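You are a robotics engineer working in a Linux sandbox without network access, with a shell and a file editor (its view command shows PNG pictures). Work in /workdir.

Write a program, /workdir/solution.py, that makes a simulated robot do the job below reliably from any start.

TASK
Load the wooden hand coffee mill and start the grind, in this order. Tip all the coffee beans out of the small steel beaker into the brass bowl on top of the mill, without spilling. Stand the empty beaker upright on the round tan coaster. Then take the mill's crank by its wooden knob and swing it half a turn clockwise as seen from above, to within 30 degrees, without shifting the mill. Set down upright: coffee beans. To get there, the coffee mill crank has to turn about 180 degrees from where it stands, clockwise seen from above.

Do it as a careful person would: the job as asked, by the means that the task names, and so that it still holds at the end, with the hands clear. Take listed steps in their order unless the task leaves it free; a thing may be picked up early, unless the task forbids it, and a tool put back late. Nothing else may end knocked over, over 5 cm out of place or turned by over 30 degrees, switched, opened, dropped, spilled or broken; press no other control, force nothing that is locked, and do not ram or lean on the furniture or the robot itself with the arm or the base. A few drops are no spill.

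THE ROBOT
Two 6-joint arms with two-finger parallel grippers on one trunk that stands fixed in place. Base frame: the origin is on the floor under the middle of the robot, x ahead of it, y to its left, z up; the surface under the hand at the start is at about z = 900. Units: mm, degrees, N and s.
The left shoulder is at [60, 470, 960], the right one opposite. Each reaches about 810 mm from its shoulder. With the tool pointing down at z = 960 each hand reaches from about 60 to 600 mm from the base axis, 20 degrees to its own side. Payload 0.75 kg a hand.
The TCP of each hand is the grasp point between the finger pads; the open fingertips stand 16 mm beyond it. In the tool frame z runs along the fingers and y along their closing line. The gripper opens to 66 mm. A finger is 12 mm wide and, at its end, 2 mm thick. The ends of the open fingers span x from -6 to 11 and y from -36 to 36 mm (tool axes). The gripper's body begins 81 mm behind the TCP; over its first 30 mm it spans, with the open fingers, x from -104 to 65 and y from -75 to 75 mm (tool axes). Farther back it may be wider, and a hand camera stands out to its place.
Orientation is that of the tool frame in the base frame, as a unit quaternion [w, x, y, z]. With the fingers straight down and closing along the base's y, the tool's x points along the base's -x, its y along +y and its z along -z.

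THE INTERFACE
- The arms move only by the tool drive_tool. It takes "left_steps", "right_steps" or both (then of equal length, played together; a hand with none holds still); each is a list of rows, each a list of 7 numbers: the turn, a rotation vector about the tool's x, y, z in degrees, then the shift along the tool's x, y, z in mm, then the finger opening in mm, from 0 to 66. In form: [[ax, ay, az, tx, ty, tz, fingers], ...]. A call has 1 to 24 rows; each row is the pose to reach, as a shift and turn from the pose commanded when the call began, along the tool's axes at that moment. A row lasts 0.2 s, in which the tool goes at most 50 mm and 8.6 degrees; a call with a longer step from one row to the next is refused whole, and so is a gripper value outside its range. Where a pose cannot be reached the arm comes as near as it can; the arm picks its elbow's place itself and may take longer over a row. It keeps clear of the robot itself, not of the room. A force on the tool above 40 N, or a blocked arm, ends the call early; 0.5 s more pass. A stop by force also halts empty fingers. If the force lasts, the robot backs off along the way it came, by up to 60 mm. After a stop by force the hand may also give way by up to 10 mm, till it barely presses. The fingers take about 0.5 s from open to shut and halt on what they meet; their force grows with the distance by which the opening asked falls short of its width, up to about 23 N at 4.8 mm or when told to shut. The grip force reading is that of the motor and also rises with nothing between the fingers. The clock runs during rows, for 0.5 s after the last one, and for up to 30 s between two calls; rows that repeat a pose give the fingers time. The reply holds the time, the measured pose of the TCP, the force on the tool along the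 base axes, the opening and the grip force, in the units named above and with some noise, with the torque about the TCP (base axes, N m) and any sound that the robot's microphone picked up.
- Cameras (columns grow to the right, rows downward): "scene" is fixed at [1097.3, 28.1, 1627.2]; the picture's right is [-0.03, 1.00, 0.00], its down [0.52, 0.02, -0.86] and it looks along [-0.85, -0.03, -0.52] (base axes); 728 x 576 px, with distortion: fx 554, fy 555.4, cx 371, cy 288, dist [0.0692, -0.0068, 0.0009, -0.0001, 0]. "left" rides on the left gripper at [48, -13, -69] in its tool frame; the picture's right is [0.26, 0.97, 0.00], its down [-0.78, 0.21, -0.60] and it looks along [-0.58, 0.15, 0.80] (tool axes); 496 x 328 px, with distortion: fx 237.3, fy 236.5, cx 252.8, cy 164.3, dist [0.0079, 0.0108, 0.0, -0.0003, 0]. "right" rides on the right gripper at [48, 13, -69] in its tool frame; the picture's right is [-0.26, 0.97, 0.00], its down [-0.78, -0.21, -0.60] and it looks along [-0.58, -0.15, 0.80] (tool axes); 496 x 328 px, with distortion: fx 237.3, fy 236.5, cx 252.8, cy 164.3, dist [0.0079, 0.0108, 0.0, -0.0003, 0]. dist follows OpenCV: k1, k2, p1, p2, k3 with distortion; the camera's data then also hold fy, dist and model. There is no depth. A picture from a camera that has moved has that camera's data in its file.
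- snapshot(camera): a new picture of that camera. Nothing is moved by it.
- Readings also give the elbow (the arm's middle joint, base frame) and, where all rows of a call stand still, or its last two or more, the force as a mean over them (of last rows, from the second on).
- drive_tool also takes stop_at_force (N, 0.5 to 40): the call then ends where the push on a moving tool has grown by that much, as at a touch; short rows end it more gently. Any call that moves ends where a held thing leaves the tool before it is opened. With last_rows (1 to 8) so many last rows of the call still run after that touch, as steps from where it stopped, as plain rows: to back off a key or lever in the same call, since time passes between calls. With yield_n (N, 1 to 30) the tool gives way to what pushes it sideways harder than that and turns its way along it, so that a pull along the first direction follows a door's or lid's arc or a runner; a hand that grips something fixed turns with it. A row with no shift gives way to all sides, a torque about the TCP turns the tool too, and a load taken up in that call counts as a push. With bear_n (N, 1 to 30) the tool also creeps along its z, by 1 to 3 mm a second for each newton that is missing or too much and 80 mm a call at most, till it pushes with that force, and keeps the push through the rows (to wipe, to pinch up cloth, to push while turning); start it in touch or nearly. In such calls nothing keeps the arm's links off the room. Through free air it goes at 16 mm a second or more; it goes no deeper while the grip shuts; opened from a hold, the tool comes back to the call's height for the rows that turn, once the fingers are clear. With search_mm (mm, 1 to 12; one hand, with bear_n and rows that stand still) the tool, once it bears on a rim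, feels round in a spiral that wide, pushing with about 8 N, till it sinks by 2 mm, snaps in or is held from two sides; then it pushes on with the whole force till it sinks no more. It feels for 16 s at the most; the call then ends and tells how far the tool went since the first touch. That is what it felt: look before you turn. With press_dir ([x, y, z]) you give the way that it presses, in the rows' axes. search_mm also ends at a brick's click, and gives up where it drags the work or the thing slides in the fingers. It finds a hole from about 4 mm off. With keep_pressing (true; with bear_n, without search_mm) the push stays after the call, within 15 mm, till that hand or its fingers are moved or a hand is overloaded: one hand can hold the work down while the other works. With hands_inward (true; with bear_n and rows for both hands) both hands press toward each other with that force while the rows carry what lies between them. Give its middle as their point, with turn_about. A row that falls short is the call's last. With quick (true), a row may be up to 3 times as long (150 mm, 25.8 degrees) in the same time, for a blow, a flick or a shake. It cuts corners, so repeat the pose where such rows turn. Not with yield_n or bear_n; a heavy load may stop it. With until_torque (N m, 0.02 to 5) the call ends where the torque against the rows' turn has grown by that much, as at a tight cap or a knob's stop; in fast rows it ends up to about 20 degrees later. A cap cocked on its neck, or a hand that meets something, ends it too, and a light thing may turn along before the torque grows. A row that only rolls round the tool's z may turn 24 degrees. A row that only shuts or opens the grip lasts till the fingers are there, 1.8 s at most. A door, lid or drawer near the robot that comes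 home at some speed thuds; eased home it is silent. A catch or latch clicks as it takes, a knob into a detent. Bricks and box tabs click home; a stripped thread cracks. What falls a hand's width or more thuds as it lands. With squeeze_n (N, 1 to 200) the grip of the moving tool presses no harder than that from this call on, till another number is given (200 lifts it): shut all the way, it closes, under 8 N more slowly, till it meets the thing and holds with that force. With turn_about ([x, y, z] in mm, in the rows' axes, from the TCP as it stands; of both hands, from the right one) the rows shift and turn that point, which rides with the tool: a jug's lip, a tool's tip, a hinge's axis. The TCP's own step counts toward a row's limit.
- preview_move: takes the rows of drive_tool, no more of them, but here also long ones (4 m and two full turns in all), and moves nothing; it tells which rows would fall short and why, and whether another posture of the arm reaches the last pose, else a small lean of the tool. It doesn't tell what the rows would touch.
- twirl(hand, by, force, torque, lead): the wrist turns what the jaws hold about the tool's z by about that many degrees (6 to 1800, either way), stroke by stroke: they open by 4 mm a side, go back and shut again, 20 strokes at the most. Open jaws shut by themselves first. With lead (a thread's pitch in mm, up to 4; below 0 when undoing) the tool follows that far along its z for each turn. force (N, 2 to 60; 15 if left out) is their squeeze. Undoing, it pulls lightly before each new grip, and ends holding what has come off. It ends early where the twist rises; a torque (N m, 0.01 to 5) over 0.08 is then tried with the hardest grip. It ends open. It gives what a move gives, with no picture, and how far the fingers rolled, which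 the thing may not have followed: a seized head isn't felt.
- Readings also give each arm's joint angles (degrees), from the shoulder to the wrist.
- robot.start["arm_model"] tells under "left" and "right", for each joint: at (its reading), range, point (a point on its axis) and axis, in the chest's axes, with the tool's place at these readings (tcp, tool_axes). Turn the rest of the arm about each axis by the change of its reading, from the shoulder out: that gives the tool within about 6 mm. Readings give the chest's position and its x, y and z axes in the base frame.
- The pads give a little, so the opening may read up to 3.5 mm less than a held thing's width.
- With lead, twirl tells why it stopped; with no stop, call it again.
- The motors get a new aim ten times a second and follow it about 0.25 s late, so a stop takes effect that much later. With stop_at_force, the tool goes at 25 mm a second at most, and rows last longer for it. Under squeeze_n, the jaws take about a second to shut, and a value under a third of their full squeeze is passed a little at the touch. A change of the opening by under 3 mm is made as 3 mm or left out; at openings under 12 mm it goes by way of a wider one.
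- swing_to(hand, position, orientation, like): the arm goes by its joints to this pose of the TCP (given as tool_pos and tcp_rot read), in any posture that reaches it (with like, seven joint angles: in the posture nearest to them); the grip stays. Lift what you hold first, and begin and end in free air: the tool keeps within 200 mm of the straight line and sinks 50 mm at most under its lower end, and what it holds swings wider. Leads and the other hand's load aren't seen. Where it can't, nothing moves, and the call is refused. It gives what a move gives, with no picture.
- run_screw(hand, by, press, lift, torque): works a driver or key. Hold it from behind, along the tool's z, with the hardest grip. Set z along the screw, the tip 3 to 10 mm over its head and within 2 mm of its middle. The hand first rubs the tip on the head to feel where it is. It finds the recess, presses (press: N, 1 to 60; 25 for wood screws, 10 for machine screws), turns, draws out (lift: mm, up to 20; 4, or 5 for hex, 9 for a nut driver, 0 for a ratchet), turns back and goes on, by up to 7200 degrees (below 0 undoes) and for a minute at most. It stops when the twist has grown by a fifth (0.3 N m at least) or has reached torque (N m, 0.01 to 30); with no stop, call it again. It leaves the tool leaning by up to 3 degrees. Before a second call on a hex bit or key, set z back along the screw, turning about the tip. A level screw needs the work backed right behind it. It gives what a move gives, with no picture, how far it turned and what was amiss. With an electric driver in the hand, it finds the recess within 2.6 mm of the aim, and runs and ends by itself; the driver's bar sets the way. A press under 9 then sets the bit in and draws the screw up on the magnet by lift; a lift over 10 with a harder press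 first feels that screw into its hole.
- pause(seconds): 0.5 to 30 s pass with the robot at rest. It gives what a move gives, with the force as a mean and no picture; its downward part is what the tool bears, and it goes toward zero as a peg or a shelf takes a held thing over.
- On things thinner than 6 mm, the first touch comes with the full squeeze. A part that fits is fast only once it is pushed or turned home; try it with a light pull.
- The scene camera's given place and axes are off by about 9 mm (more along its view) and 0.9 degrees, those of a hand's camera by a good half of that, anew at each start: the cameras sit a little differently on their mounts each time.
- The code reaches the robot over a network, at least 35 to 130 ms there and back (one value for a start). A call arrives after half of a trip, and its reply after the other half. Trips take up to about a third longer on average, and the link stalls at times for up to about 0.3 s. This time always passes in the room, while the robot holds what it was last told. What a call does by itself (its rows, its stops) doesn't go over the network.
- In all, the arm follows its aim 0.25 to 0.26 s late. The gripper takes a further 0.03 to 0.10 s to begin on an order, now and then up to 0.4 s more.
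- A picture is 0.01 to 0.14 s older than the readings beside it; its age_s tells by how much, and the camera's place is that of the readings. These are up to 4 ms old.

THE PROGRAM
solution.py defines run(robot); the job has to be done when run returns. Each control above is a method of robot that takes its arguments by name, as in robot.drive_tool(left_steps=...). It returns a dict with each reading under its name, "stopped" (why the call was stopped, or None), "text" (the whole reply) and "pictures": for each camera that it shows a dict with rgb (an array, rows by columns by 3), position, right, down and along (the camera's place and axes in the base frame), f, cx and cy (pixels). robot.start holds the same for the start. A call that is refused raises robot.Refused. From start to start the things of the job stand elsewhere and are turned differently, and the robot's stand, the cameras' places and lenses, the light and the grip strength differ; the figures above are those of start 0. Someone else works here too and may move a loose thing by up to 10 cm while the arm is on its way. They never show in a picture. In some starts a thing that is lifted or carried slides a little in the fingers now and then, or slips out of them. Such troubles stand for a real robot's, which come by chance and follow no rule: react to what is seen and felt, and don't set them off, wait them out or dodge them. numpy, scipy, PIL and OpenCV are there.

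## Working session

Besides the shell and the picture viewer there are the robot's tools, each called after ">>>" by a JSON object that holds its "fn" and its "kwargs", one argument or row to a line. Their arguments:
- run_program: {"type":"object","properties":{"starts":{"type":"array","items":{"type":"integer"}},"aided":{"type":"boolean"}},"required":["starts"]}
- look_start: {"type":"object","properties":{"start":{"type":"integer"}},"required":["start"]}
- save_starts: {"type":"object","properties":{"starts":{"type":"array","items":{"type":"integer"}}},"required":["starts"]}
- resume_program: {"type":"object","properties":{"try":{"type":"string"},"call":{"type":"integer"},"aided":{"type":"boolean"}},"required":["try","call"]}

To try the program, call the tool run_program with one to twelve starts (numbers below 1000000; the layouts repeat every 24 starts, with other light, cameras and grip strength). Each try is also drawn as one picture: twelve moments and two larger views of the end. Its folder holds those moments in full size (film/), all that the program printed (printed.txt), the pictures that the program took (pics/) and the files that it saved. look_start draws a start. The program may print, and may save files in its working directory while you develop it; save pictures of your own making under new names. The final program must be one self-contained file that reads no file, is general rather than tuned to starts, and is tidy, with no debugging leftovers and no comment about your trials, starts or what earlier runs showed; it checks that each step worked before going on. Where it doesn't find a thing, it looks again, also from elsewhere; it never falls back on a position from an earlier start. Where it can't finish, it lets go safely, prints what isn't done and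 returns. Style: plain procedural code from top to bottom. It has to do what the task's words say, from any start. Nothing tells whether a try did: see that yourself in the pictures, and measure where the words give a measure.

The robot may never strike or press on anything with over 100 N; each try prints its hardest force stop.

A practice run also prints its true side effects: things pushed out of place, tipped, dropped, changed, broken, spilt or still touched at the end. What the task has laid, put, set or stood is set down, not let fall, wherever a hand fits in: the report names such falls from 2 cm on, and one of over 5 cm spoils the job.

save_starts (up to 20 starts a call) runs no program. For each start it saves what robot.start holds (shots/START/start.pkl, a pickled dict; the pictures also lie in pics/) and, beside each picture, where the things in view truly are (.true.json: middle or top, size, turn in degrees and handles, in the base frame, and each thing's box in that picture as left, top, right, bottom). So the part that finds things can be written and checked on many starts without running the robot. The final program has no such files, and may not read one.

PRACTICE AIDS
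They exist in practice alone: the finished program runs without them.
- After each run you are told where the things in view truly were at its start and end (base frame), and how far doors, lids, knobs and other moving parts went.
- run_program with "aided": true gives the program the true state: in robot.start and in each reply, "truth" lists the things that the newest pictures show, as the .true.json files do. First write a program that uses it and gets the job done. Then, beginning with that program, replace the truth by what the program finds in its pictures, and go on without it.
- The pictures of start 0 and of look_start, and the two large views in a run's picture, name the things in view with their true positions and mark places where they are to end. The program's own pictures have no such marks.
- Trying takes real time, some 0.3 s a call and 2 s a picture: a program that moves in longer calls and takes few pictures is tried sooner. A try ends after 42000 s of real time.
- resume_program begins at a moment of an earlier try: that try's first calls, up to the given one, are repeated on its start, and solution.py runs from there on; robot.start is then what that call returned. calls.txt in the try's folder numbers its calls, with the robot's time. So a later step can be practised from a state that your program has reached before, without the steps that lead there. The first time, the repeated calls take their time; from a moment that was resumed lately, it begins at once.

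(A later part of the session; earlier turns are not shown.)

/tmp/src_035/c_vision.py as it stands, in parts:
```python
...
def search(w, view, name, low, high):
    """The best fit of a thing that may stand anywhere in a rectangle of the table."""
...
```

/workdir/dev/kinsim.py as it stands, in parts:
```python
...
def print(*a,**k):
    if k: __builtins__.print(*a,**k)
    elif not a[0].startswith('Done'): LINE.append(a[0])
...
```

```bash
cd /workdir && ./build.sh && cat src/a_head.py
```

```text
1630 solution.py
"""Load the hand coffee mill and start the grind.

The beaker, the mill and the coaster are found by fitting their outlines to the pictures. One Kalman
filter holds their places together with the errors of the joints and the cameras, so every picture
also calibrates the robot. Units: mm, degrees, N and s; rotations are 3 x 3 matrices.
"""
from contextlib import suppress
from types import SimpleNamespace

import cv2
import numpy as np
from scipy.spatial.distance import cdist
from scipy.spatial.transform import Rotation

HANDS = ("left", "right")
OTHER = {"left": "right", "right": "left"}
X, Y, Z = np.eye(3)
TABLE = 900.0

# The arms.
SHOULDER = {"left": np.array([60.0, 470.0, 960.0]), "right": np.array([60.0, -470.0, 960.0])}
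UPPER_ARM = np.array([59.55, 0.0, 300.0])
FOREARM, HAND_LENGTH, OPEN = 300.0, 199.7, 66.0
JOINT_SIGN = {"left": np.array([-1, 1, 1, -1, 1, -1]), "right": np.ones(6)}
JOINT_LOW = np.array([-120, -75, 20, -150, -98, -170])
JOINT_HIGH = np.array([120, 66, 164, 150, 120, 170])
FINGER_BALLS = [(4, 2, 11, 6), (3, 5, 0, 9), (2, 9, -15, 13), (0, 14, -33, 18), (0, 19, -55, 24)]
BODY_BALLS = [(8, -54, -98, 25), (8, -18, -98, 25), (8, 18, -98, 25), (8, 54, -98, 25), (48, -12, -77, 17),
              (48, 12, -77, 17), (36, 0, -100, 27), (-79, -8, -113, 26), (-79, 8, -113, 26), (-48, 0, -118, 24),
              (0, 0, -135, 38), (0, 0, -170, 38), (0, 0, -205, 42)]

# The things, each with its origin in the middle of its foot; the crank's is in the middle of its knob.
# A solid is (kind, r0, z0, r1, z1): a square box, or a cone from radius r0 at z0 to r1 at z1, with its sharp ends.
CUP_HEIGHT, CUP_RIM, CUP_FOOT, FALLEN_TILT = 85.0, 31.0, 26.0, 86.6
BOWL_TOP, BOWL_RIM = 160.8, 56.3
CRANK_LENGTH, CRANK_TOP, KNOB_RADIUS, KNOB_MIDDLE, KNOB_TOP = 70.0, 199.5, 12.0, 224.0, 244.0
COASTER_RADIUS, COASTER_HEIGHT = 46.5, 7.0
SOLIDS = {
    "mill": [("box", 64.7, 0, 64.7, 9.7), ("box", 57.7, 9.7, 57.7, 85.3), ("box", 61.8, 85.3, 61.8, 95.7),
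             ("cone", 27.2, 100.8, 50.8, 124.2), ("cone", 50.8, 124.2, 53.8, 158)],
    "crank": [("cone foot", 7.5, -20, KNOB_RADIUS, -18), ("cone", KNOB_RADIUS, -18, KNOB_RADIUS, 17),
              ("cone top", KNOB_RADIUS, 18, 7.5, 20)],
    "cup": [("cone foot", CUP_FOOT, 0, CUP_RIM - 0.2, CUP_HEIGHT - 1)],
    "coaster": [("cone", COASTER_RADIUS, 0, COASTER_RADIUS, COASTER_HEIGHT)],
}
RIMS = {"mill": (BOWL_RIM, BOWL_TOP, 1.65), "cup": (CUP_RIM - 0.8, CUP_HEIGHT - 0.6, 0.8)}

# The filter's state, with each part's standard deviation before the first picture.
PRIOR = {
    "left joints": [1.0, 0.6, 0.7, 2.2, 1.8, 4.0], "right joints": [1.0, 0.6, 0.7, 2.2, 1.8, 4.0],
    "left lens": [0.4] * 3, "right lens": [0.4] * 3, "scene lens": [0.7] * 3 + [10.0] * 3,
    "mill": [30.0, 30.0, 10.0], "bridge": [0.0], "crank": [10.0], "cup": [30.0, 30.0, 1.0, 0.0],
    "coaster": [30.0, 30.0], "grasp": [2.0] * 6,
}
ENDS = np.cumsum([len(sigma) for sigma in PRIOR.values()])
AT = {name: slice(end - len(PRIOR[name]), end) for name, end in zip(PRIOR, ENDS)}
JOINT_DRIFT = np.array([0.08, 0.08, 0.08, 0.3, 0.3, 0.4])
JOINT_PLAY = np.array([0.25, 0.04, 0.04, 0.2, 0.1, 0.2])
GOOD_FIT = {"mill": 0.45, "crank": 0.55, "cup": 0.58, "coaster": 0.55}
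WORK_AREA = np.array([220.0, -540.0]), np.array([660.0, 440.0])
MIDDLE = {"mill": 130.0, "crank": 0.0, "cup": 55.0, "coaster": 45.0}

# The pour: by the beaker's tilt, how far its lip is from the mill's axis and how high over the bowl's rim.
POUR_TILT = [0, 30, 50, 65, 80, 95, 130]
POUR_RADIUS = [110, 85, 55, 38, 33, 32, 35]
POUR_HEIGHT = [50, 42, 34, 25, 15, 10, 9]
GRIP_HEIGHT, GRIP_WIDTH, KNOB_GRIP, KNOB_SQUEEZE = 47.0, 55.0, 232.0, 2.0


class Stuck(Exception):
    """A step cannot be done."""


class Stopped(Stuck):
    """The robot ended a move early."""


# ---------------------------------------------------------------- geometry

def unit(v):
    return v / np.maximum(np.linalg.norm(v, axis=-1, keepdims=True), 1e-9)


def turn(vector):
    """The rotation matrices of rotation vectors in degrees."""
    vector = np.asarray(vector, float)
    return Rotation.from_rotvec(np.radians(vector).reshape(-1, 3)).as_matrix().reshape(vector.shape + (3,))


def about(axis, angle):
    return turn(np.asarray(angle, float)[..., None] * axis)


def turn_vector(rot):
    return np.degrees(Rotation.from_matrix(rot.reshape(-1, 3, 3)).as_rotvec()).reshape(rot.shape[:-1])


def inverse(rot):
    return np.swapaxes(rot, -1, -2)


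def apply(rot, v):
    return (rot @ np.asarray(v, float)[..., None])[..., 0]


def wrap(angle):
    return (angle + 180) % 360 - 180


def azimuth(v):
    return np.degrees(np.arctan2(v[..., 1], v[..., 0]))


def toward(angle):
    """Level unit vectors at these azimuths."""
    a = np.radians(angle)
    return np.stack([np.cos(a), np.sin(a), 0 * a], -1)


def pointing(heading, pitch, roll=0.0):
    """The tool's rotation with its fingers along a heading, pitched down and rolled."""
    return about(Z, heading) @ about(Y, 90 + np.asarray(pitch)) @ about(Z, roll)


def grid(*axes):
    """All combinations of the given values, as one flat array for each axis."""
    return [a.ravel().astype(float) for a in np.meshgrid(*axes, indexing="ij")]


# ---------------------------------------------------------------- the arms' kinematics

def forward(hand, q):
    """TCP, tool rotation, elbow and wrist for joint angles of shape (..., 6)."""
    q = np.moveaxis(np.asarray(q, float), -1, 0)
    upper = about(Z, q[0]) @ about(Y, q[1])
    fore = upper @ about(Y, q[2] - 90)
    rot = fore @ about(X, q[3]) @ about(Y, q[4]) @ about(X, q[5]) @ about(Y, 90)
    elbow = SHOULDER[hand] + upper @ UPPER_ARM
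    wrist = elbow + fore[..., 0] * FOREARM
    return wrist + rot[..., 2] * HAND_LENGTH, rot, elbow, wrist


def joints_for(hand, pos, rot):
    """Joint angles for tool poses, with the forearm rolled by 90 degrees at most; NaN out of reach."""
    wrist = pos - rot[..., 2] * HAND_LENGTH - SHOULDER[hand]
    span, upper = np.linalg.norm(wrist, axis=-1), np.linalg.norm(UPPER_ARM)
    rise = np.degrees(np.arcsin(wrist[..., 2] / span))
    at_shoulder, at_wrist = (np.degrees(np.arccos(np.clip((a * a + span ** 2 - b * b) / (2 * a * span), -1, 1)))
                             for a, b in ((upper, FOREARM), (FOREARM, upper)))
    waist = azimuth(wrist)
    shoulder = np.degrees(np.arctan2(UPPER_ARM[2], UPPER_ARM[0])) - rise - at_shoulder
    elbow = 90 - rise + at_wrist - shoulder
    local = inverse(about(Z, waist) @ about(Y, shoulder + elbow - 90)) @ rot @ about(Y, -90)
    side = np.where(local[..., 2, 0] > 0, -1, 1)
    bend = side * np.degrees(np.arccos(np.clip(local[..., 0, 0], -1, 1)))
    twist = np.degrees(np.arctan2(side * local[..., 1, 0], -side * local[..., 2, 0] + 1e-7))
    local = inverse(about(X, twist) @ about(Y, bend)) @ local
    roll = np.degrees(np.arctan2(local[..., 2, 1], local[..., 1, 1]))
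    q = np.stack([waist, shoulder, elbow, twist, bend, roll], -1)
    return np.where((span < upper + FOREARM - 4)[..., None], q, np.nan)


def nearest_wrist(q, like):
    """Of the two wrist postures that give the same pose, the one nearer to `like`."""
    flipped = np.concatenate([q[..., :3], wrap(q[..., 3:4] + 180), -q[..., 4:5], wrap(q[..., 5:] + 180)], -1)
    nearer = (np.abs(flipped - like).sum(-1) < np.abs(q - like).sum(-1)) & (np.abs(flipped[..., 3]) < JOINT_HIGH[3])
    return np.where(nearer[..., None], flipped, q)


def joint_path(hand, pos, rot, like=None):
    """Continuous joint angles along tool paths of shape (..., steps); NaN where they leave the joints' range."""
    q = joints_for(hand, pos, rot)
    for k in range(q.shape[-2]):
        like = q[..., k, :] = q[..., k, :] if like is None else nearest_wrist(q[..., k, :], like)
    return np.where(((q >= JOINT_LOW) & (q <= JOINT_HIGH)).all(-1, keepdims=True), q, np.nan)


def read_joints(reply, hand):
    return np.delete(np.array(reply[f"{hand}_joint angles"], float), 2) * JOINT_SIGN[hand]


def read_pose(reply, hand):
    quaternion = np.roll(np.array(reply[f"{hand}_tcp_rot"], float), -1)
    return np.array(reply[f"{hand}_tool_pos"], float), Rotation.from_quat(quaternion).as_matrix()


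def tool_pose(w, hand, x=None):
    """Where the tool truly is: its reading, corrected by the joints' errors."""
    x = w.x if x is None else x
    q = read_joints(w.reply, hand)
    pos, rot = read_pose(w.reply, hand)
    (read_pos, true_pos), (read_rot, true_rot), _, _ = forward(hand, [q, q + x[AT[f"{hand} joints"]]])
    return pos + true_pos - read_pos, true_rot @ read_rot.T @ rot


def true_joints(w, hand):
    return read_joints(w.reply, hand) + w.x[AT[f"{hand} joints"]]


def cup_in_tool(w, x=None):
    """The held beaker's foot and rotation in the tool's frame."""
    error = (w.x if x is None else x)[AT["grasp"]]
    pos, rot = w.grasp
    return turn(error[:3]) @ pos + error[3:], turn(error[:3]) @ rot


def resting_pose(w, name, yaw):
    """A thing's origin from its place on the table, and its rotation; a fallen beaker's place is under its middle."""
    if name == "cup" and w.fallen:
        return CUP_FOOT * Z - CUP_HEIGHT / 2 * toward(yaw), about(Z, yaw) @ about(Y, FALLEN_TILT)
    return 0 * Z, about(Z, yaw)


def thing_pose(w, name, x=None):
    """A thing's origin and rotation in the base frame."""
    x = w.x if x is None else x
    if name == "cup" and w.holder:
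        pos, rot = tool_pose(w, w.holder, x)
        foot, lean = cup_in_tool(w, x)
        return pos + rot @ foot, rot @ lean
    if name == "cup":
        offset, rot = resting_pose(w, name, x[AT["cup"]][3])
        return x[AT["cup"]][:3] + TABLE * Z + offset, rot
    if name == "coaster":
        return np.r_[x[AT["coaster"]], TABLE], np.eye(3)
    foot, rot = np.r_[x[AT["mill"]][:2], TABLE], about(Z, x[AT[name]][-1])
    return foot + (name == "crank") * rot @ [CRANK_LENGTH, 0, KNOB_MIDDLE], rot


# ---------------------------------------------------------------- clearance

def arm_balls(hand, q, width):
    """Centres and radii of balls that cover the gripper and the forearm."""
    fingers = [(x, side * (y + width / 2), z, r) for x, y, z, r in FINGER_BALLS for side in (-1, 1)]
    local = np.array(fingers + BODY_BALLS, float)
    pos, rot, elbow, wrist = forward(hand, q)
    share = np.linspace(0.2, 1, 5)[:, None]
    forearm = wrist[..., None, :] + share * (elbow - wrist)[..., None, :]
    centres = np.concatenate([pos[..., None, :] + local[:, :3] @ inverse(rot), forearm], -2)
    return centres, np.r_[local[:, 3], np.full(5, 36.0)]


def cup_points():
    height, angle = grid(np.linspace(0, CUP_HEIGHT, 5), np.arange(0, 360, 24))
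    radius = CUP_FOOT + (CUP_RIM - CUP_FOOT) * height / CUP_HEIGHT
    return toward(angle) * radius[:, None] + height[:, None] * Z


def to_post(points, foot, radius, height):
    side = np.hypot(points[..., 0] - foot[0], points[..., 1] - foot[1]) - radius
    above = points[..., 2] - foot[2] - height
    return np.hypot(np.maximum(side, 0), np.maximum(above, 0)) + np.minimum(np.maximum(side, above), 0)


def to_rod(points, a, b, radius):
    along = np.clip(((points - a) * (b - a)).sum(-1) / ((b - a) ** 2).sum(-1), 0, 1)
    return np.linalg.norm(points - a - along[..., None] * (b - a), axis=-1) - radius


def to_things(w, points, skip=()):
    """Distance from points to the table, the things on it, and the clutter that may stand beyond them."""
    gaps = [np.full(points.shape[:-1], 300.0)]
    if "table" not in skip:
        gaps.append(points[..., 2] - TABLE)
    if "mill" in w.known:
        foot, rot = thing_pose(w, "mill")
        corner = np.abs((points - foot) @ rot) - [65, 65, 97]
        gaps.append(np.linalg.norm(np.maximum(corner, 0), axis=-1) + np.minimum(corner.max(-1), 0))
        gaps.append(to_post(points, foot, BOWL_RIM + 2, BOWL_TOP + 2))
        gaps.append(to_post(points, foot, 8, CRANK_TOP + 1))
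        if "crank" in w.known:
            bridge = foot + 176 * Z
            gaps.append(to_rod(points, bridge, bridge + 48 * toward(w.x[AT["mill"]][2] + w.x[AT["bridge"]][0]), 8))
            if "crank" not in skip:
                knob = thing_pose(w, "crank")[0]
                gaps.append(to_rod(points, foot + 196 * Z, knob - 28 * Z, 7))
                gaps.append(to_rod(points, knob - 19 * Z, knob + 12 * Z, KNOB_RADIUS + 1))
        else:
            gaps.append(to_post(points, foot, CRANK_LENGTH + KNOB_RADIUS, KNOB_TOP))
    if "cup" in w.known and not w.holder and "cup" not in skip:
        foot, rot = thing_pose(w, "cup")
        gaps.append(to_post((points - foot) @ rot, 0 * Z, CUP_RIM, CUP_HEIGHT))
    if "unseen" not in skip:
        # Until a thing is found it may be anywhere; beyond the work there may be jugs and taller appliances.
        for name, height in (("mill", KNOB_TOP), ("cup", CUP_HEIGHT)):
            if name not in w.known:
                gaps.append(np.maximum(points[..., 2] - TABLE - height, 230 - points[..., 0]))
        for beyond, height in ((660, 180), (760, 500)):
            gaps.append(np.maximum(points[..., 2] - TABLE - height, beyond - points[..., 0]))
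    return np.min(gaps, 0)


def clearance(w, hand, q, skip=()):
    """The least distance of an arm and its load from everything else; negative where q is NaN."""
    valid = ~np.isnan(q).any(-1)
    gap = np.full(valid.shape, -100.0)
    if not valid.any():
        return gap
    q = q[valid]
    centres, radii = arm_balls(hand, q, GRIP_WIDTH if w.holder == hand else OPEN)
    gaps = [to_things(w, centres, skip) - radii]
    if "other arm" not in skip:
        for posture in [true_joints(w, OTHER[hand]), *w.arms[OTHER[hand]].ahead]:
            others, sizes = arm_balls(OTHER[hand], posture, OPEN)
            apart = cdist(centres.reshape(-1, 3), others) - sizes - 15
            gaps.append(apart.min(1).reshape(centres.shape[:-1]) - radii)
    gaps.append(to_post(centres, SHOULDER[hand], 70, 60)[:, :-5] - radii[:-5])
    if w.holder == hand:
        foot, lean = cup_in_tool(w)
        pos, rot, _, _ = forward(hand, q)
        gaps.append(to_things(w, pos[:, None] + (foot + cup_points() @ lean.T) @ inverse(rot), skip))
    gap[valid] = np.concatenate(gaps, -1).min(-1)
    return gap
```

```bash
cd /workdir && cat > dev/setdowns.py <<'EOF'
import re,glob,sys,numpy as np
def vec(tag,l): return np.array(re.search(tag+r'\[([^\]]*)\]',l).group(1).split(),float)
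for f in sorted(glob.glob('runs/*/log.txt')):
    if int(f[5:8])<int(sys.argv[1]): continue
    seq=[]
    for l in open(f):
        if 'set_down/set_fingers' in l and seq:
            q=np.array([vec(' q',x) for x in seq]); m=np.array([vec('miss',x) for x in seq]); p=np.array([vec('pos',x) for x in seq])
            steps=np.r_[np.diff(p[:,2]-m[:,2])]
            print(f[5:-8], l.split()[2][:12], 'n',len(seq),'q5min %3d'%np.abs(q[:,4]).min(),'q4 %4d..%4d'%(q[:,3].min(),q[:,3].max()),'xy %.1f'%np.abs(m[:,:2]).max(),'free z %.1f'%(m[:max(len(m)-5,1),2].max()),'end',m[-4:,2],'small',int((np.abs(steps[:-1])<4.5).sum()))
            seq=[]
        elif 'set_down/' in l and 'miss[' in l and ' w66' not in l and ' w65' not in l: seq.append(l)
EOF
python dev/setdowns.py 17 | cut -c1-170
```

```text
017_start2 stand_on_coa n 6 q5min  35 q4   -2..  -1 xy 2.4 free z -0.7 end [-0.   2.7  5.7  2.1] small 4
017_start3 stand_on_coa n 7 q5min   7 q4   -4..  -3 xy 1.1 free z -0.9 end [-1.   1.6  4.5  1.9] small 5
018_start1 put_aside/se n 6 q5min   8 q4   -1..   0 xy 0.5 free z -0.2 end [-1.2  1.2  4.1  2.1] small 4
018_start1 stand_on_coa n 6 q5min  90 q4   57..  58 xy 1.6 free z -1.2 end [0.3 3.1 5.6 2.2] small 4
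018_start4 stand_on_coa n 6 q5min  28 q4  -59.. -56 xy 0.9 free z -1.2 end [-0.4  2.1  4.8  1.8] small 4
018_start5 stand_on_coa n 6 q5min  19 q4  -60.. -55 xy 1.5 free z -1.6 end [0.5 3.6 6.2 2.6] small 4
018_start6 stand_on_coa n 6 q5min  21 q4    4..   4 xy 1.3 free z -0.7 end [0.6 3.6 6.6 1.9] small 4
018_start7 stand_on_coa n 8 q5min  60 q4  -80.. -78 xy 1.4 free z -1.8 end [-1.3  1.6  4.5  2.1] small 6
018_start7 stand_on_coa n 5 q5min  22 q4    3..   4 xy 1.6 free z -0.0 end [-0.2  1.2  4.3  1.7] small 3
018_start8 stand_on_coa n 4 q5min  71 q4  -74.. -73 xy 1.7 free z -1.4 end [-1.4  1.5  4.5  1.9] small 2
019_start0 pick_cup/set n 8 q5min   4 q4    7..  14 xy 2.7 free z -0.0 end [0.3 3.1 5.9 1.5] small 4
019_start0 pick_cup/set n 4 q5min   1 q4  -70.. -10 xy 3.9 free z -0.7 end [-0.7 -0.4 -1.  -0.4] small 1
019_start0 stand_on_coa n 14 q5min  32 q4  -83.. -67 xy 2.7 free z -0.7 end [0.8 3.7 6.6 2.1] small 7
019_start2 stand_on_coa n 12 q5min  41 q4  -70.. -60 xy 1.6 free z -0.7 end [-1.2  1.6  4.6  2.3] small 5
019_start6 stand_on_coa n 11 q5min   6 q4    1..   6 xy 1.5 free z -0.5 end [-0.2  1.7  4.5  2.2] small 4
020_start10 stand_on_coa n 9 q5min  31 q4  -45.. -35 xy 1.1 free z -1.1 end [-1.   1.9  4.7  2. ] small 2
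020_start11 stand_on_coa n 11 q5min  12 q4   -3..  -1 xy 2.0 free z 1.0 end [0.6 3.4 6.2 2. ] small 5
020_start12 put_aside/se n 10 q5min  78 q4   46..  48 xy 2.2 free z -0.3 end [-1.   1.7  4.5  1.9] small 4
020_start12 put_aside/se n 12 q5min  66 q4  -84.. -80 xy 1.7 free z -1.9 end [-0.9  2.   4.9  2.1] small 6
020_start12 stand_on_coa n 9 q5min  86 q4  -60.. -58 xy 3.3 free z -1.4 end [0.9 3.6 6.3 2.2] small 5
020_start13 put_aside/se n 12 q5min  12 q4   -5..  -3 xy 1.6 free z 0.4 end [1.1 3.9 6.6 2.1] small 6
020_start13 stand_on_coa n 10 q5min  14 q4    1..   3 xy 1.4 free z 0.7 end [-0.5  1.9  4.8  2. ] small 4
020_start14 stand_on_coa n 10 q5min  55 q4  -74.. -68 xy 2.2 free z -1.1 end [-0.8  1.8  4.8  1.5] small 3
020_start15 stand_on_coa n 12 q5min  15 q4   -5..  -2 xy 1.4 free z -0.6 end [0.7 3.9 6.8 2.3] small 5
020_start16 stand_on_coa n 10 q5min   5 q4  -22..  -5 xy 1.6 free z -0.6 end [0.  2.9 5.8 2. ] small 3
020_start17 put_aside/se n 10 q5min   6 q4   -1..   2 xy 1.3 free z 0.2 end [-0.5  2.4  5.   1.6] small 4
020_start17 stand_on_coa n 10 q5min   5 q4   -3..   1 xy 2.2 free z 0.1 end [0.3 3.2 6.  2. ] small 4
020_start18 pick_cup/set n 8 q5min  83 q4  -50.. -48 xy 2.2 free z -0.3 end [-0.5  2.3  5.2  2.2] small 4
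020_start18 put_aside/se n 11 q5min  19 q4    2..   4 xy 1.9 free z 0.2 end [-0.7  1.6  4.5  2.3] small 4
020_start18 stand_on_coa n 10 q5min  13 q4    3..   5 xy 2.5 free z -0.0 end [0.8 3.8 6.5 2. ] small 4
020_start19 put_aside/se n 10 q5min  11 q4    3..   5 xy 1.2 free z 0.0 end [0.8 3.6 6.4 1.9] small 4
020_start19 stand_on_coa n 10 q5min  88 q4   64..  65 xy 1.2 free z -1.0 end [-0.9  1.9  5.1  1.9] small 4
020_start20 stand_on_coa n 10 q5min   0 q4  -11..   7 xy 2.3 free z -0.3 end [-0.7  2.2  5.   2.2] small 3
020_start9 put_aside/se n 11 q5min  11 q4   -1..   1 xy 1.6 free z 0.7 end [0.4 3.4 5.9 2.3] small 5
020_start9 stand_on_coa n 11 q5min   7 q4   -6..  -3 xy 2.1 free z 0.5 end [0.5 3.1 6.  1.8] small 5
021_start18 put_aside/se n 8 q5min  18 q4    2..   3 xy 2.1 free z -0.1 end [-0.2  1.9  5.6  1.3] small 1
021_start18 stand_on_coa n 10 q5min  29 q4    4..   5 xy 2.5 free z 0.1 end [-0.4  2.4  5.5  1.5] small 4
021_start20 stand_on_coa n 11 q5min   0 q4   -9..   6 xy 1.3 free z -0.2 end [-0.4  2.4  5.4  2. ] small 5
021_start21 stand_on_coa n 10 q5min  40 q4  -73.. -64 xy 1.4 free z -0.8 end [-0.9  2.1  5.1  3.5] small 4
021_start22 stand_on_coa n 12 q5min  63 q4  -74.. -69 xy 2.3 free z -0.8 end [0.9 3.9 7.  2.2] small 5
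021_start25 put_aside/se n 11 q5min  16 q4   -1..   0 xy 1.1 free z 0.7 end [0.4 3.1 5.9 2.1] small 5
021_start25 stand_on_coa n 10 q5min  84 q4  -63.. -61 xy 2.6 free z -0.7 end [-0.3  2.8  5.   2.1] small 4
021_start9 put_aside/se n 10 q5min  10 q4   -4..  -1 xy 2.4 free z 0.3 end [-0.4  1.2  4.1  2. ] small 4
021_start9 stand_on_coa n 11 q5min   7 q4  -13..  -7 xy 1.9 free z 0.6 end [0.2 3.  5.7 2.2] small 5
022_start0 put_aside/se n 11 q5min  13 q4    3..   6 xy 1.9 free z 0.1 end [0.7 3.7 6.6 2.1] small 5
022_start0 stand_on_coa n 11 q5min  35 q4  -57.. -46 xy 1.3 free z -0.7 end [-1.3  1.5  4.5  2.3] small 4
022_start1 put_aside/se n 13 q5min  21 q4   -2..   0 xy 1.0 free z 0.4 end [-0.3  2.2  5.   1.6] small 6
022_start1 stand_on_coa n 10 q5min  88 q4   58..  59 xy 2.1 free z -0.1 end [-0.5  2.   4.6  2.1] small 4
022_start11 stand_on_coa n 12 q5min   2 q4   -3..  50 xy 3.1 free z 1.2 end [-0.1  2.1  5.   2.1] small 5
022_start19 put_aside/se n 11 q5min   8 q4    3..  12 xy 1.9 free z -0.0 end [0.6 3.3 5.9 1.9] small 5
022_start19 stand_on_coa n 11 q5min  84 q4   59..  61 xy 2.0 free z -0.4 end [1.1 3.8 6.6 2.3] small 5
022_start23 put_aside/se n 11 q5min   9 q4   -2..   0 xy 1.0 free z 0.7 end [0.6 3.6 6.3 2.1] small 5
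022_start23 stand_on_coa n 10 q5min  16 q4    2..   3 xy 1.6 free z 0.7 end [0.6 3.  5.8 2.3] small 4
022_start3 put_aside/se n 10 q5min  83 q4  -56.. -54 xy 2.1 free z -0.1 end [-0.4  2.2  5.2  1.8] small 4
022_start3 stand_on_coa n 10 q5min   0 q4    1..  14 xy 3.4 free z 0.4 end [-0.4  1.5  4.3  1.7] small 3
023_start26 stand_on_coa n 12 q5min  40 q4  -76.. -66 xy 2.2 free z -1.4 end [0.7 3.8 6.7 4.1] small 6
023_start27 stand_on_coa n 10 q5min  67 q4  -75.. -71 xy 2.4 free z -1.3 end [-1.1  1.9  4.8  2. ] small 4
023_start28 stand_on_coa n 11 q5min  26 q4  -67.. -51 xy 1.6 free z -0.8 end [-0.3  2.4  5.4  2. ] small 4
023_start29 stand_on_coa n 11 q5min  25 q4  -68.. -52 xy 0.8 free z -2.1 end [-1.5  1.4  4.1  2.2] small 5
023_start30 stand_on_coa n 11 q5min   1 q4    3..  30 xy 5.0 free z -0.5 end [0.4 1.2 8.  0.5] small 4
023_start31 stand_on_coa n 11 q5min  53 q4  -80.. -73 xy 1.3 free z -1.7 end [-1.3  1.6  4.6  2.2] small 5
023_start32 stand_on_coa n 11 q5min  69 q4  -75.. -71 xy 1.5 free z -1.5 end [-1.9  1.1  4.   2. ] small 4
023_start33 put_aside/se n 11 q5min  10 q4   -4..   0 xy 2.2 free z 1.2 end [0.8 3.8 6.9 2. ] small 5
023_start33 stand_on_coa n 11 q5min   8 q4   -5..  -3 xy 1.3 free z 0.2 end [0.7 3.6 6.5 2.2] small 5
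023_start34 stand_on_coa n 10 q5min  28 q4  -68.. -55 xy 1.6 free z -0.0 end [-0.4  2.4  5.4  1.8] small 4
023_start40 stand_on_coa n 11 q5min   3 q4   -2..   1 xy 1.7 free z -0.1 end [-0.8  2.2  5.1  2. ] small 5
023_start43 put_aside/se n 11 q5min  17 q4    5..   8 xy 2.0 free z -0.5 end [-1.1  1.7  4.6  2.1] small 5
023_start43 stand_on_coa n 10 q5min  74 q4  -65.. -62 xy 2.3 free z -0.1 end [-0.8  2.2  4.7  2.1] small 4
023_start45 put_aside/se n 10 q5min  14 q4    0..   1 xy 1.3 free z 0.2 end [-0.1  3.1  6.1  2.2] small 4
023_start45 stand_on_coa n 10 q5min   5 q4   -6..  -2 xy 1.8 free z 0.4 end [-0.1  2.9  5.8  2.1] small 4
025_start105 put_aside/se n 10 q5min   9 q4   -1..   2 xy 1.7 free z 0.9 end [-0.5  2.4  5.2  1.9] small 4
025_start105 stand_on_coa n 11 q5min   8 q4   -5..  -2 xy 2.0 free z 1.2 end [0.6 3.4 6.3 2.1] small 5
026_start49 put_aside/se n 12 q5min  20 q4    2..   3 xy 1.7 free z 1.3 end [-0.5  2.7  5.7  1.8] small 6
026_start49 stand_on_coa n 10 q5min  90 q4   59..  60 xy 2.3 free z -0.3 end [-0.9  1.9  4.6  2.1] small 4
026_start57 put_aside/se n 10 q5min  14 q4    0..   2 xy 2.2 free z 0.3 end [0.1 2.6 5.5 2. ] small 4
026_start57 stand_on_coa n 11 q5min   7 q4   -8..  -4 xy 1.3 free z 0.2 end [0.7 3.6 6.2 2.2] small 5
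026_start60 put_aside/se n 13 q5min  54 q4  -75.. -68 xy 2.2 free z -1.2 end [0.7 3.7 7.1 1.8] small 7
026_start60 stand_on_coa n 10 q5min  88 q4   60..  60 xy 1.9 free z -0.9 end [0.8 3.6 6.1 2. ] small 4
026_start61 put_aside/se n 11 q5min  10 q4   -4..  -2 xy 1.6 free z 0.8 end [-0.4  1.9  4.8  1.6] small 5
026_start61 stand_on_coa n 10 q5min  14 q4    2..   4 xy 1.2 free z 0.9 end [0.8 2.9 5.8 2.3] small 4
026_start65 put_aside/se n 10 q5min  63 q4  -71.. -67 xy 1.9 free z -2.4 end [0.4 3.3 6.2 2.5] small 4
026_start65 stand_on_coa n 11 q5min   2 q4   -5..  -1 xy 1.4 free z 0.5 end [0.7 3.7 6.3 2.2] small 5
026_start66 put_aside/se n 11 q5min  14 q4    3..   5 xy 2.0 free z 0.6 end [0.2 3.2 6.1 2.4] small 5
026_start66 stand_on_coa n 10 q5min  12 q4    3..   6 xy 1.8 free z -0.0 end [0.2 3.1 5.9 1.9] small 4
026_start67 put_aside/se n 10 q5min  88 q4  -60.. -60 xy 2.9 free z 0.2 end [-0.5  2.3  5.1  2. ] small 4
026_start67 stand_on_coa n 10 q5min  85 q4   58..  60 xy 1.5 free z -0.5 end [-1.3  1.3  4.4  1.9] small 4
026_start71 put_aside/se n 10 q5min  56 q4  -82.. -76 xy 3.1 free z -0.6 end [-0.1  2.8  5.7  2. ] small 4
026_start71 stand_on_coa n 9 q5min   2 q4  -10..  75 xy 1.9 free z 1.0 end [0.6 3.5 6.3 2.5] small 4
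028_start122 put_aside/se n 11 q5min  66 q4  -74.. -69 xy 1.6 free z -0.4 end [0.9 3.9 6.7 2.5] small 5
028_start122 put_aside/se n 12 q5min  70 q4  -80.. -76 xy 1.6 free z -0.9 end [-1.2  1.3  4.3  2.2] small 5
028_start122 put_aside/se n 11 q5min  64 q4  -86.. -79 xy 4.2 free z -0.7 end [0.9 3.7 6.6 2.7] small 5
028_start122 stand_on_coa n 10 q5min  40 q4  -77.. -68 xy 1.5 free z -1.3 end [-1.1  1.8  4.7  2.4] small 4
029_start1 put_aside/se n 10 q5min  83 q4  -61.. -59 xy 2.0 free z -0.2 end [-0.6  2.4  5.2  2.2] small 4
029_start1 put_aside/se n 10 q5min  85 q4  -62.. -60 xy 2.1 free z -0.4 end [-1.3  1.4  4.3  2. ] small 4
029_start1 pick_cup/set n 8 q5min  78 q4  -62.. -60 xy 1.6 free z -0.8 end [-0.6  1.6  4.5  3.2] small 4
029_start1 put_aside/se n 11 q5min  83 q4  -59.. -58 xy 1.5 free z -0.5 end [-0.1  2.3  5.2  2.5] small 5
029_start1 put_aside/se n 11 q5min  27 q4    2..   4 xy 2.7 free z 0.9 end [1.1 4.  6.8 3.6] small 5
029_start1 stand_on_coa n 10 q5min  85 q4  -63.. -61 xy 2.6 free z -0.8 end [-0.8  2.1  4.7  2. ] small 4
029_start105 put_aside/se n 10 q5min 104 q4  -78.. -77 xy 0.8 free z -1.5 end [-0.2  2.8  5.7  1.9] small 6
029_start105 put_aside/se n 11 q5min  66 q4   68..  73 xy 2.3 free z -0.5 end [-1.2  1.4  4.5  1.6] small 5
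029_start105 put_aside/se n 10 q5min   1 q4    2..   7 xy 2.1 free z 0.8 end [0.5 3.  5.8 2.4] small 4
029_start12 put_aside/se n 11 q5min  58 q4  -82.. -74 xy 1.8 free z -0.4 end [1.1 3.5 6.1 2.4] small 5
029_start12 put_aside/se n 11 q5min  66 q4   80..  86 xy 3.7 free z 0.1 end [0.2 2.8 5.6 2.1] small 5
029_start12 put_aside/se n 10 q5min  69 q4  -74.. -70 xy 1.7 free z -0.3 end [-0.8  2.1  4.5  2.1] small 4
029_start12 put_aside/se n 11 q5min  54 q4  -70.. -64 xy 1.4 free z -1.1 end [-0.   2.8  5.7  2.2] small 5
029_start12 stand_on_coa n 10 q5min  86 q4  -61.. -60 xy 3.1 free z -0.2 end [0.8 3.5 6.1 2.4] small 4
029_start3 put_aside/se n 11 q5min  87 q4  -64.. -63 xy 1.7 free z -0.7 end [1.1 4.  7.  1.7] small 5
029_start3 put_aside/se n 12 q5min  86 q4  -64.. -63 xy 1.5 free z -0.9 end [0.3 3.4 6.1 2. ] small 6
029_start3 put_aside/se n 10 q5min  87 q4  -64.. -63 xy 2.4 free z -0.9 end [0.4 3.3 5.6 2.1] small 4
029_start3 stand_on_coa n 11 q5min  32 q4   -4..  -3 xy 1.3 free z -0.4 end [0.2 3.2 5.8 1.9] small 5
031_start122 put_aside/se n 12 q5min  66 q4   63..  68 xy 2.7 free z -0.5 end [-0.   2.6  5.2  2.7] small 6
031_start122 stand_on_coa n 12 q5min  40 q4  -76.. -66 xy 1.4 free z -0.9 end [-0.1  2.8  5.8  2.9] small 6
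033_start122 put_aside/se n 12 q5min  66 q4   62..  67 xy 2.9 free z 0.4 end [-0.7  1.9  4.7  2.8] small 6
033_start122 stand_on_coa n 12 q5min  40 q4  -93.. -82 xy 2.1 free z -1.5 end [-0.7  2.4  5.3  2.3] small 5
036_start126 stand_on_coa n 11 q5min   0 q4   -8..   7 xy 4.5 free z 0.3 end [-0.1  0.7  4.6  1.6] small 4
```

```bash
cd /workdir && cat kin.sh; sed -n 1,80p dev/kinsim.py; wc -l dev/kinsim.py dev/kin.py; nproc
```

```text
cd /workdir; (python dev/kinsim.py 0 12 $@ > /tmp/k1 2>&1 & python dev/kinsim.py 12 24 $@ > /tmp/k2 2>&1; wait); cat /tmp/k1 /tmp/k2 | cut -c1-330
"""Runs the job with perfect arms and stubbed vision, to test the planning."""
exec(open('/workdir/dev/off.py').read())
import traceback
LINE=[];S=SimpleNamespace()
class Kin:
    class Refused(Exception): pass
    def __init__(s,d): s.start=d;s.r={k:v for k,v in d.items() if k!='pictures'};s.n=0
    def sync(s,h):
        w=S.w;a=w.arms[h];q=a.aim;p,R,_,_=forward(h,q)
        if w.holder==h:
            f,l=cup_in_tool(w);ground=907 if np.linalg.norm((p+R@f)[:2]-S.T['coaster'])<40 else 900
            p=p+Z*max(0,ground-(p+R@f)[2])
        s.r=dict(s.r);s.r[h+'_joint angles']=np.insert(q*JOINT_SIGN[h],2,0).tolist();s.r[h+'_tool_pos']=p.tolist();s.r[h+'_tcp_rot']=np.roll(Rotation.from_matrix(R).as_quat(),1).tolist()
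        s.r[h+'_width']=66. if a.opening>60 else 55. if p[2]<1060 or w.holder==h else 22.;s.r['stopped']=None;s.n+=1;return s.r
    def swing_to(s,hand,**k):
        w=S.w;q0=read_joints(s.r,hand);g=clearance(w,hand,np.linspace(q0,w.arms[hand].aim,40));S.gap=min(S.gap,g[3:-3].min()-min(0,min(g[0],g[-1])-20)*0)
        if g.min()<10: LINE.append(f'[swing {hand[0]} gap {g.min():.0f} ends {g[0]:.0f} {g[-1]:.0f}]')
        return s.sync(hand)
    def drive_tool(s,**k): return s.sync('left' if 'left_steps' in k else 'right')
    def pause(s,**k): return s.r
def snapshot(w,camera):
    v=SimpleNamespace(camera=camera,image=np.ones((9,9,3),np.float32),focal=1,centre=0,dist=np.zeros(5))
    if camera!='scene': v.eye,v.rot=camera_pose(w,v)
    return v
def put(w,name):
    if name=='cup' and name in w.known: return True
    w.x[AT[name]]=S.T[name];w.known.add(name);return True
def find(w,name,trust_scene=True): put(w,name)
def observe(w,view,name): return put(w,name)
def check_hold(w): return True
def sight(w,hand,view,name,reach): return True
def fit_nearby(w,view,name,reach): return fit(w,view,name,w.x,w.cov)
def find_crank(w,view):
    if 'crank' not in w.known: put(w,'crank')
    return True
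def find_bridge(w,view): w.x[AT['bridge']]=180
def check_arrival(w,hand): pass
def fit(w,view,name,x,cov,guess=None): return SimpleNamespace(quality=1,surprise=0,share=1,x=x,cov=cov)
_begin=begin
def begin(r): S.w=_begin(r);return S.w
def spy(name,fmt):
    f=globals()[name]
    def g(*a,**k):
        r=f(*a,**k)
        if not name.startswith('plan') or sys._getframe(1).f_code.co_name not in ('take_cup','<lambda>','<listcomp>','put_aside','carry_aside'): LINE.append(fmt(a,r))
        return r
    globals()[name]=g
hd=lambda a,r:f'{wrap(azimuth(r.rot[:,2])-azimuth(a[2]-SHOULDER[a[1]])):.0f}/{-np.degrees(np.arcsin(r.rot[2,2])):.0f}/e{r.path[:,2].max():.0f}'
spy('plan_grip',lambda a,r:f'grip{a[1][0].upper()} {r.merit:.0f} {hd(a,r)}')
spy('plan_set_down',lambda a,r:f'set{a[1][0].upper()} {r.merit:.0f}')
spy('plan_pour',lambda a,r:f'pour{a[1][0].upper()} {r.merit:.0f}')
spy('pour',lambda a,r:f'POUR {wrap(a[1].way[0]-a[0].x[AT["mill"]][2]):.0f}/{a[1].way[1]:.0f}/{a[1].way[2]:.0f} g{a[1].gap:.0f} q3 {a[1].path[:,2].min():.0f}')
spy('looks_empty',lambda a,r:('up' if thing_pose(a[0],'cup')[1][2,2]>.9 else '')+('' if r else '?'))
spy('carry_aside',lambda a,r:f'aside@{r[0]:.0f},{r[1]:.0f}')
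spy('regrip',lambda a,r:'HO')
spy('set_down',lambda a,r:f'down@{a[1][0]:.0f},{a[1][1]:.0f}')
def print(*a,**k):
    if k: __builtins__.print(*a,**k)
    elif not a[0].startswith('Done'): LINE.append(a[0])
spy('stroke',lambda a,r:f'{a[1].hand[0].upper()}{a[1].merit:.0f}/{a[1].way[2]:.0f}')
def simulate(s,shake=0,seed=0):
    d,T=load(s);m=T['coffee mill'];rng=np.random.default_rng(seed*100+s)
    S.T={'mill':np.r_[m['centre'][:2],m['yaw']-90],'crank':m['yaw']-40,'cup':np.r_[T['coffee bean cup']['centre'][:2],0,0],'coaster':np.array(T['coaster']['centre'][:2])}
    while shake:
        n=rng.choice(['mill','cup','coaster']);new=dict(S.T);new[n]=new[n].copy();new[n][:2]+=toward(rng.uniform(0,360))[:2]*rng.uniform(.5,1)*shake
        D=lambda a,b:np.linalg.norm(new[a][:2]-new[b][:2])
        if D('mill','cup')>125 and D('mill','coaster')>135 and D('cup','coaster')>90 and 280<new[n][0]<570: S.T=new;LINE.append(f'{n}{new[n][:2].astype(int)}');break
    S.gap=999;r=Kin(d)
    try: run(r)
    except Stuck as e: LINE.append(f'STUCK {e} in '+'/'.join(f.name for f in traceback.extract_tb(e.__traceback__)[2:]))
    print(s,'|'.join(LINE),f'| gap {S.gap:.0f} n {r.n}',flush=True);LINE.clear()
if __name__=='__main__':
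    import os
    if os.environ.get('X'): exec(open('/workdir/dev/'+os.environ['X']).read())
    for s in range(int(sys.argv[1]),int(sys.argv[2])): simulate(s,float(sys.argv[3]) if len(sys.argv)>3 else 0,int(sys.argv[4]) if len(sys.argv)>4 else 0)
  75 dev/kinsim.py
  31 dev/kin.py
 106 total
2
```

```bash
cd /workdir && cat > dev/straight.py <<'EOF'
import re,glob,sys,numpy as np,collections
def vec(tag,l): return np.array(re.search(tag+r'\[([^\]]*)\]',l).group(1).split(),float)
D=collections.defaultdict(list)
for f in sorted(glob.glob('runs/*/log.txt')):
    if int(f[5:8])<20: continue
    for l in open(f):
        if 'miss[' not in l: continue
        tag=l.split()[2]
        k='tip' if 'tip/' in tag else 'stroke' if 'stroke/' in tag else 'close' if 'close_in' in tag else 'pick' if 'pick_cup/shift' in tag else 'down' if 'set_down' in tag else 'swing' if tag.endswith('swing') else 'other'
        q=vec(' q',l); m=vec('miss',l)
        D[k].append((abs(q[4]),np.linalg.norm(m),f[5:-8]))
for k,v in D.items():
    a=np.array([x[:2] for x in v]); s=a[:,0]<=5
    print(k,len(a),'straight',s.sum(),'runs',len({x[2] for x in v if x[0]<=5}),'of',len({x[2] for x in v}),'miss straight',np.percentile(a[s,1],[50,90,100]).round(1) if s.any() else '-','others',np.percentile(a[~s,1],[50,90,100]).round(1))
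EOF
python dev/straight.py; time ./kin.sh > /tmp/kin_before.txt; cat /tmp/kin_before.txt | cut -c1-260
```

```text
swing 3939 straight 90 runs 44 of 58 miss straight [ 2.   4.1 90.3] others [ 1.4  2.3 22.1]
other 454 straight 4 runs 3 of 57 miss straight [1.7 1.9 1.9] others [ 2.3 28.8 79.3]
pick 200 straight 4 runs 3 of 55 miss straight [4.6 5.3 5.5] others [2.6 5.  6.9]
tip 482 straight 0 runs 0 of 53 miss straight - others [ 1.6 26.9 36.2]
down 1260 straight 52 runs 13 of 53 miss straight [ 1.8  4.5 10.2] others [2.1 4.2 8. ]
stroke 1592 straight 0 runs 0 of 48 miss straight - others [ 2.   5.4 25.6]
close 178 straight 2 runs 1 of 36 miss straight [0.9 1.2 1.3] others [1.9 2.7 5.5]
0 gripR 24 -80/23/e102|pourR 7|pourL -41||POUR -65/40/0 g7 q3 54|setR 22|setL 26|down@398,158|R15/45|R14/45|R13/44|R15/42 | gap 28 n 90
1 gripR 27 0/23/e131|pourR 6|pourL -99||POUR -83/40/0 g7 q3 51|setR -144|setL 23|aside@370,-125|down@370,-125|gripL 23 40/23/e75|HO|setL 23|setR -145|down@332,288|R14/36|R14/36|R13/54|R14/52 | gap 29 n 112
2 gripR 24 -64/23/e120|pourR 6|pourL -28||POUR -51/40/0 g7 q3 56|setR 23|setL 25|down@418,123|R16/60|R14/59|R17/59 | gap 29 n 80
3 gripR 24 -80/23/e101|pourR 4|pourL -10||POUR -46/50/0 g6 q3 50|setR 24|setL 23|down@306,115|R13/36|R13/47|R13/46|R16/45 | gap 28 n 90
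4 gripR 24 -80/23/e113|pourR 3|pourL -7||POUR -48/40/0 g6 q3 56|setR 23|setL 23|down@374,183|R16/60|R14/59|R17/58 | gap 28 n 80
5 gripR 27 0/23/e147|pourR -3|pourL -1||POUR -63/60/0 g7 q3 48|setR 22|setL 23|down@358,194|R15/60|R14/59|R17/56 | gap 33 n 80
6 gripR 25 -80/23/e128|pourR 7|pourL -22||POUR -58/40/0 g7 q3 60|setR 25|setL 26|down@292,65|R16/60|R14/59|R16/59 | gap 28 n 79
7 gripR 27 0/23/e137|pourR 7|pourL -67||POUR -75/40/0 g7 q3 67|setR 22|setL 26|down@377,112|R16/60|R15/60|R14/59 | gap 33 n 78
8 gripR 24 -72/23/e123|pourR 7|pourL -89||POUR -83/30/0 g7 q3 56|setR 22|setL 25|down@410,50|R17/60|R15/60|R15/59 | gap 28 n 78
9 gripR 28 0/23/e140|pourR -1|pourL -5||POUR -44/60/0 g4 q3 51|setR -145|setL 25|aside@395,-125|down@395,-125|gripL 23 40/23/e71|HO|setL 26|setR -145|down@500,177|L12/36|L12/30|R12/41|R13/39|R15/38 | gap 31 n 125
10 gripR 24 -80/23/e101|pourR 5|pourL -45|[swing r gap 7 ends 66 7]||POUR -50/60/0 g7 q3 68|setR 23|setL 25|[swing r gap 7 ends 7 124]|down@478,123|R8/36|R13/36|R13/52|R15/49 | gap 11 n 93
11 gripR 24 -72/23/e110|pourR 5|pourL -11||POUR -51/50/0 g7 q3 54|setR 26|setL 25|down@291,13|R13/45|R13/45|R13/44|R15/42 | gap 28 n 90
12 gripR 25 -80/23/e128|pourR 6|pourL -48||POUR -68/30/0 g7 q3 50|setR -145|setL 23|aside@370,125|down@370,125|gripL 28 0/23/e146|HO|setL 23|setR -145|down@312,261|R17/60|R15/60|R15/59 | gap 28 n 106
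13 gripR 28 0/23/e143|pourR 4|pourL -26||POUR -48/50/0 g6 q3 57|setR -145|setL 25|aside@370,0|down@370,0|gripL 26 0/23/e126|HO|setL 26|setR -145|down@445,233|R14/45|R13/45|R14/43|R16/41 | gap 33 n 114
14 gripR 25 -80/23/e124|pourR 6|pourL -24||POUR -55/30/0 g7 q3 53|setR 20|setL 26|down@374,132|R16/60|R15/60|R16/59 | gap 28 n 80
15 gripR 24 -80/23/e122|pourR 4|pourL -13||POUR -48/50/0 g6 q3 51|setR 23|setL 24|down@392,166|R13/36|R13/47|R13/46|R16/45 | gap 28 n 90
16 gripR 24 -80/23/e105|pourR 6|pourL -16||POUR -61/50/0 g7 q3 51|setR 24|setL 26|down@321,89|R12/36|R13/48|R13/47|R15/45 | gap 28 n 88
17 gripR 24 -80/23/e122|pourR 5|pourL -14||POUR -52/40/0 g7 q3 50|setR -21|setL 24|aside@395,75|down@395,75|gripL 27 0/23/e135|HO|setL 25|setR -22|down@498,102|R16/60|R14/59|R17/58 | gap 28 n 102
18 gripR 24 -80/23/e114|pourR 5|pourL -13||POUR -48/60/0 g6 q3 54|setR -145|setL 22|aside@395,-100|down@395,-100|gripL 24 48/23/e67|HO|setL 23|setR -145|down@416,217|L13/45|L13/35|L12/36|L13/36|L12/34 | gap 28 n 124
19 gripR 24 -80/23/e106|pourR -29|pourL -0|aside@395,-175|down@395,-175|gripL 24 0/23/e84|HO|pourL -0|pourR -29|?|aside@395,0|up|POUR -110/50/0 g5 q3 44|setL 24|setR 22|down@331,205|L16/60|L16/61|L15/61 | gap 28 n 102
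20 gripR 27 0/23/e136|pourR 5|pourL -47||POUR -70/60/0 g7 q3 52|setR 24|setL 25|down@420,74|L7/22|R5/24|R12/23|R12/38|R12/37|R14/34 | gap 26 n 113
21 gripR 23 24/23/e146|pourR 7|pourL -75||POUR -84/30/0 g7 q3 55|setR 21|setL 23|down@507,72|R17/60|R15/60|R15/59 | gap 31 n 77
22 gripR 25 -80/23/e123|pourR 5|pourL -102||POUR -84/30/0 g7 q3 54|setR 23|setL 23|down@321,108|R16/60|R15/60|R14/59 | gap 28 n 79
23 gripR 24 -80/23/e104|pourR 3|pourL -10||POUR -47/40/0 g6 q3 46|setR -5|setL 24|aside@395,100|down@395,100|gripL 27 0/23/e139|HO|setL 26|setR -6|down@425,206|R15/45|R13/45|R14/43|R16/42 | gap 28 n 116
real	1m27.407s
user	2m36.020s
sys	0m4.618s
```

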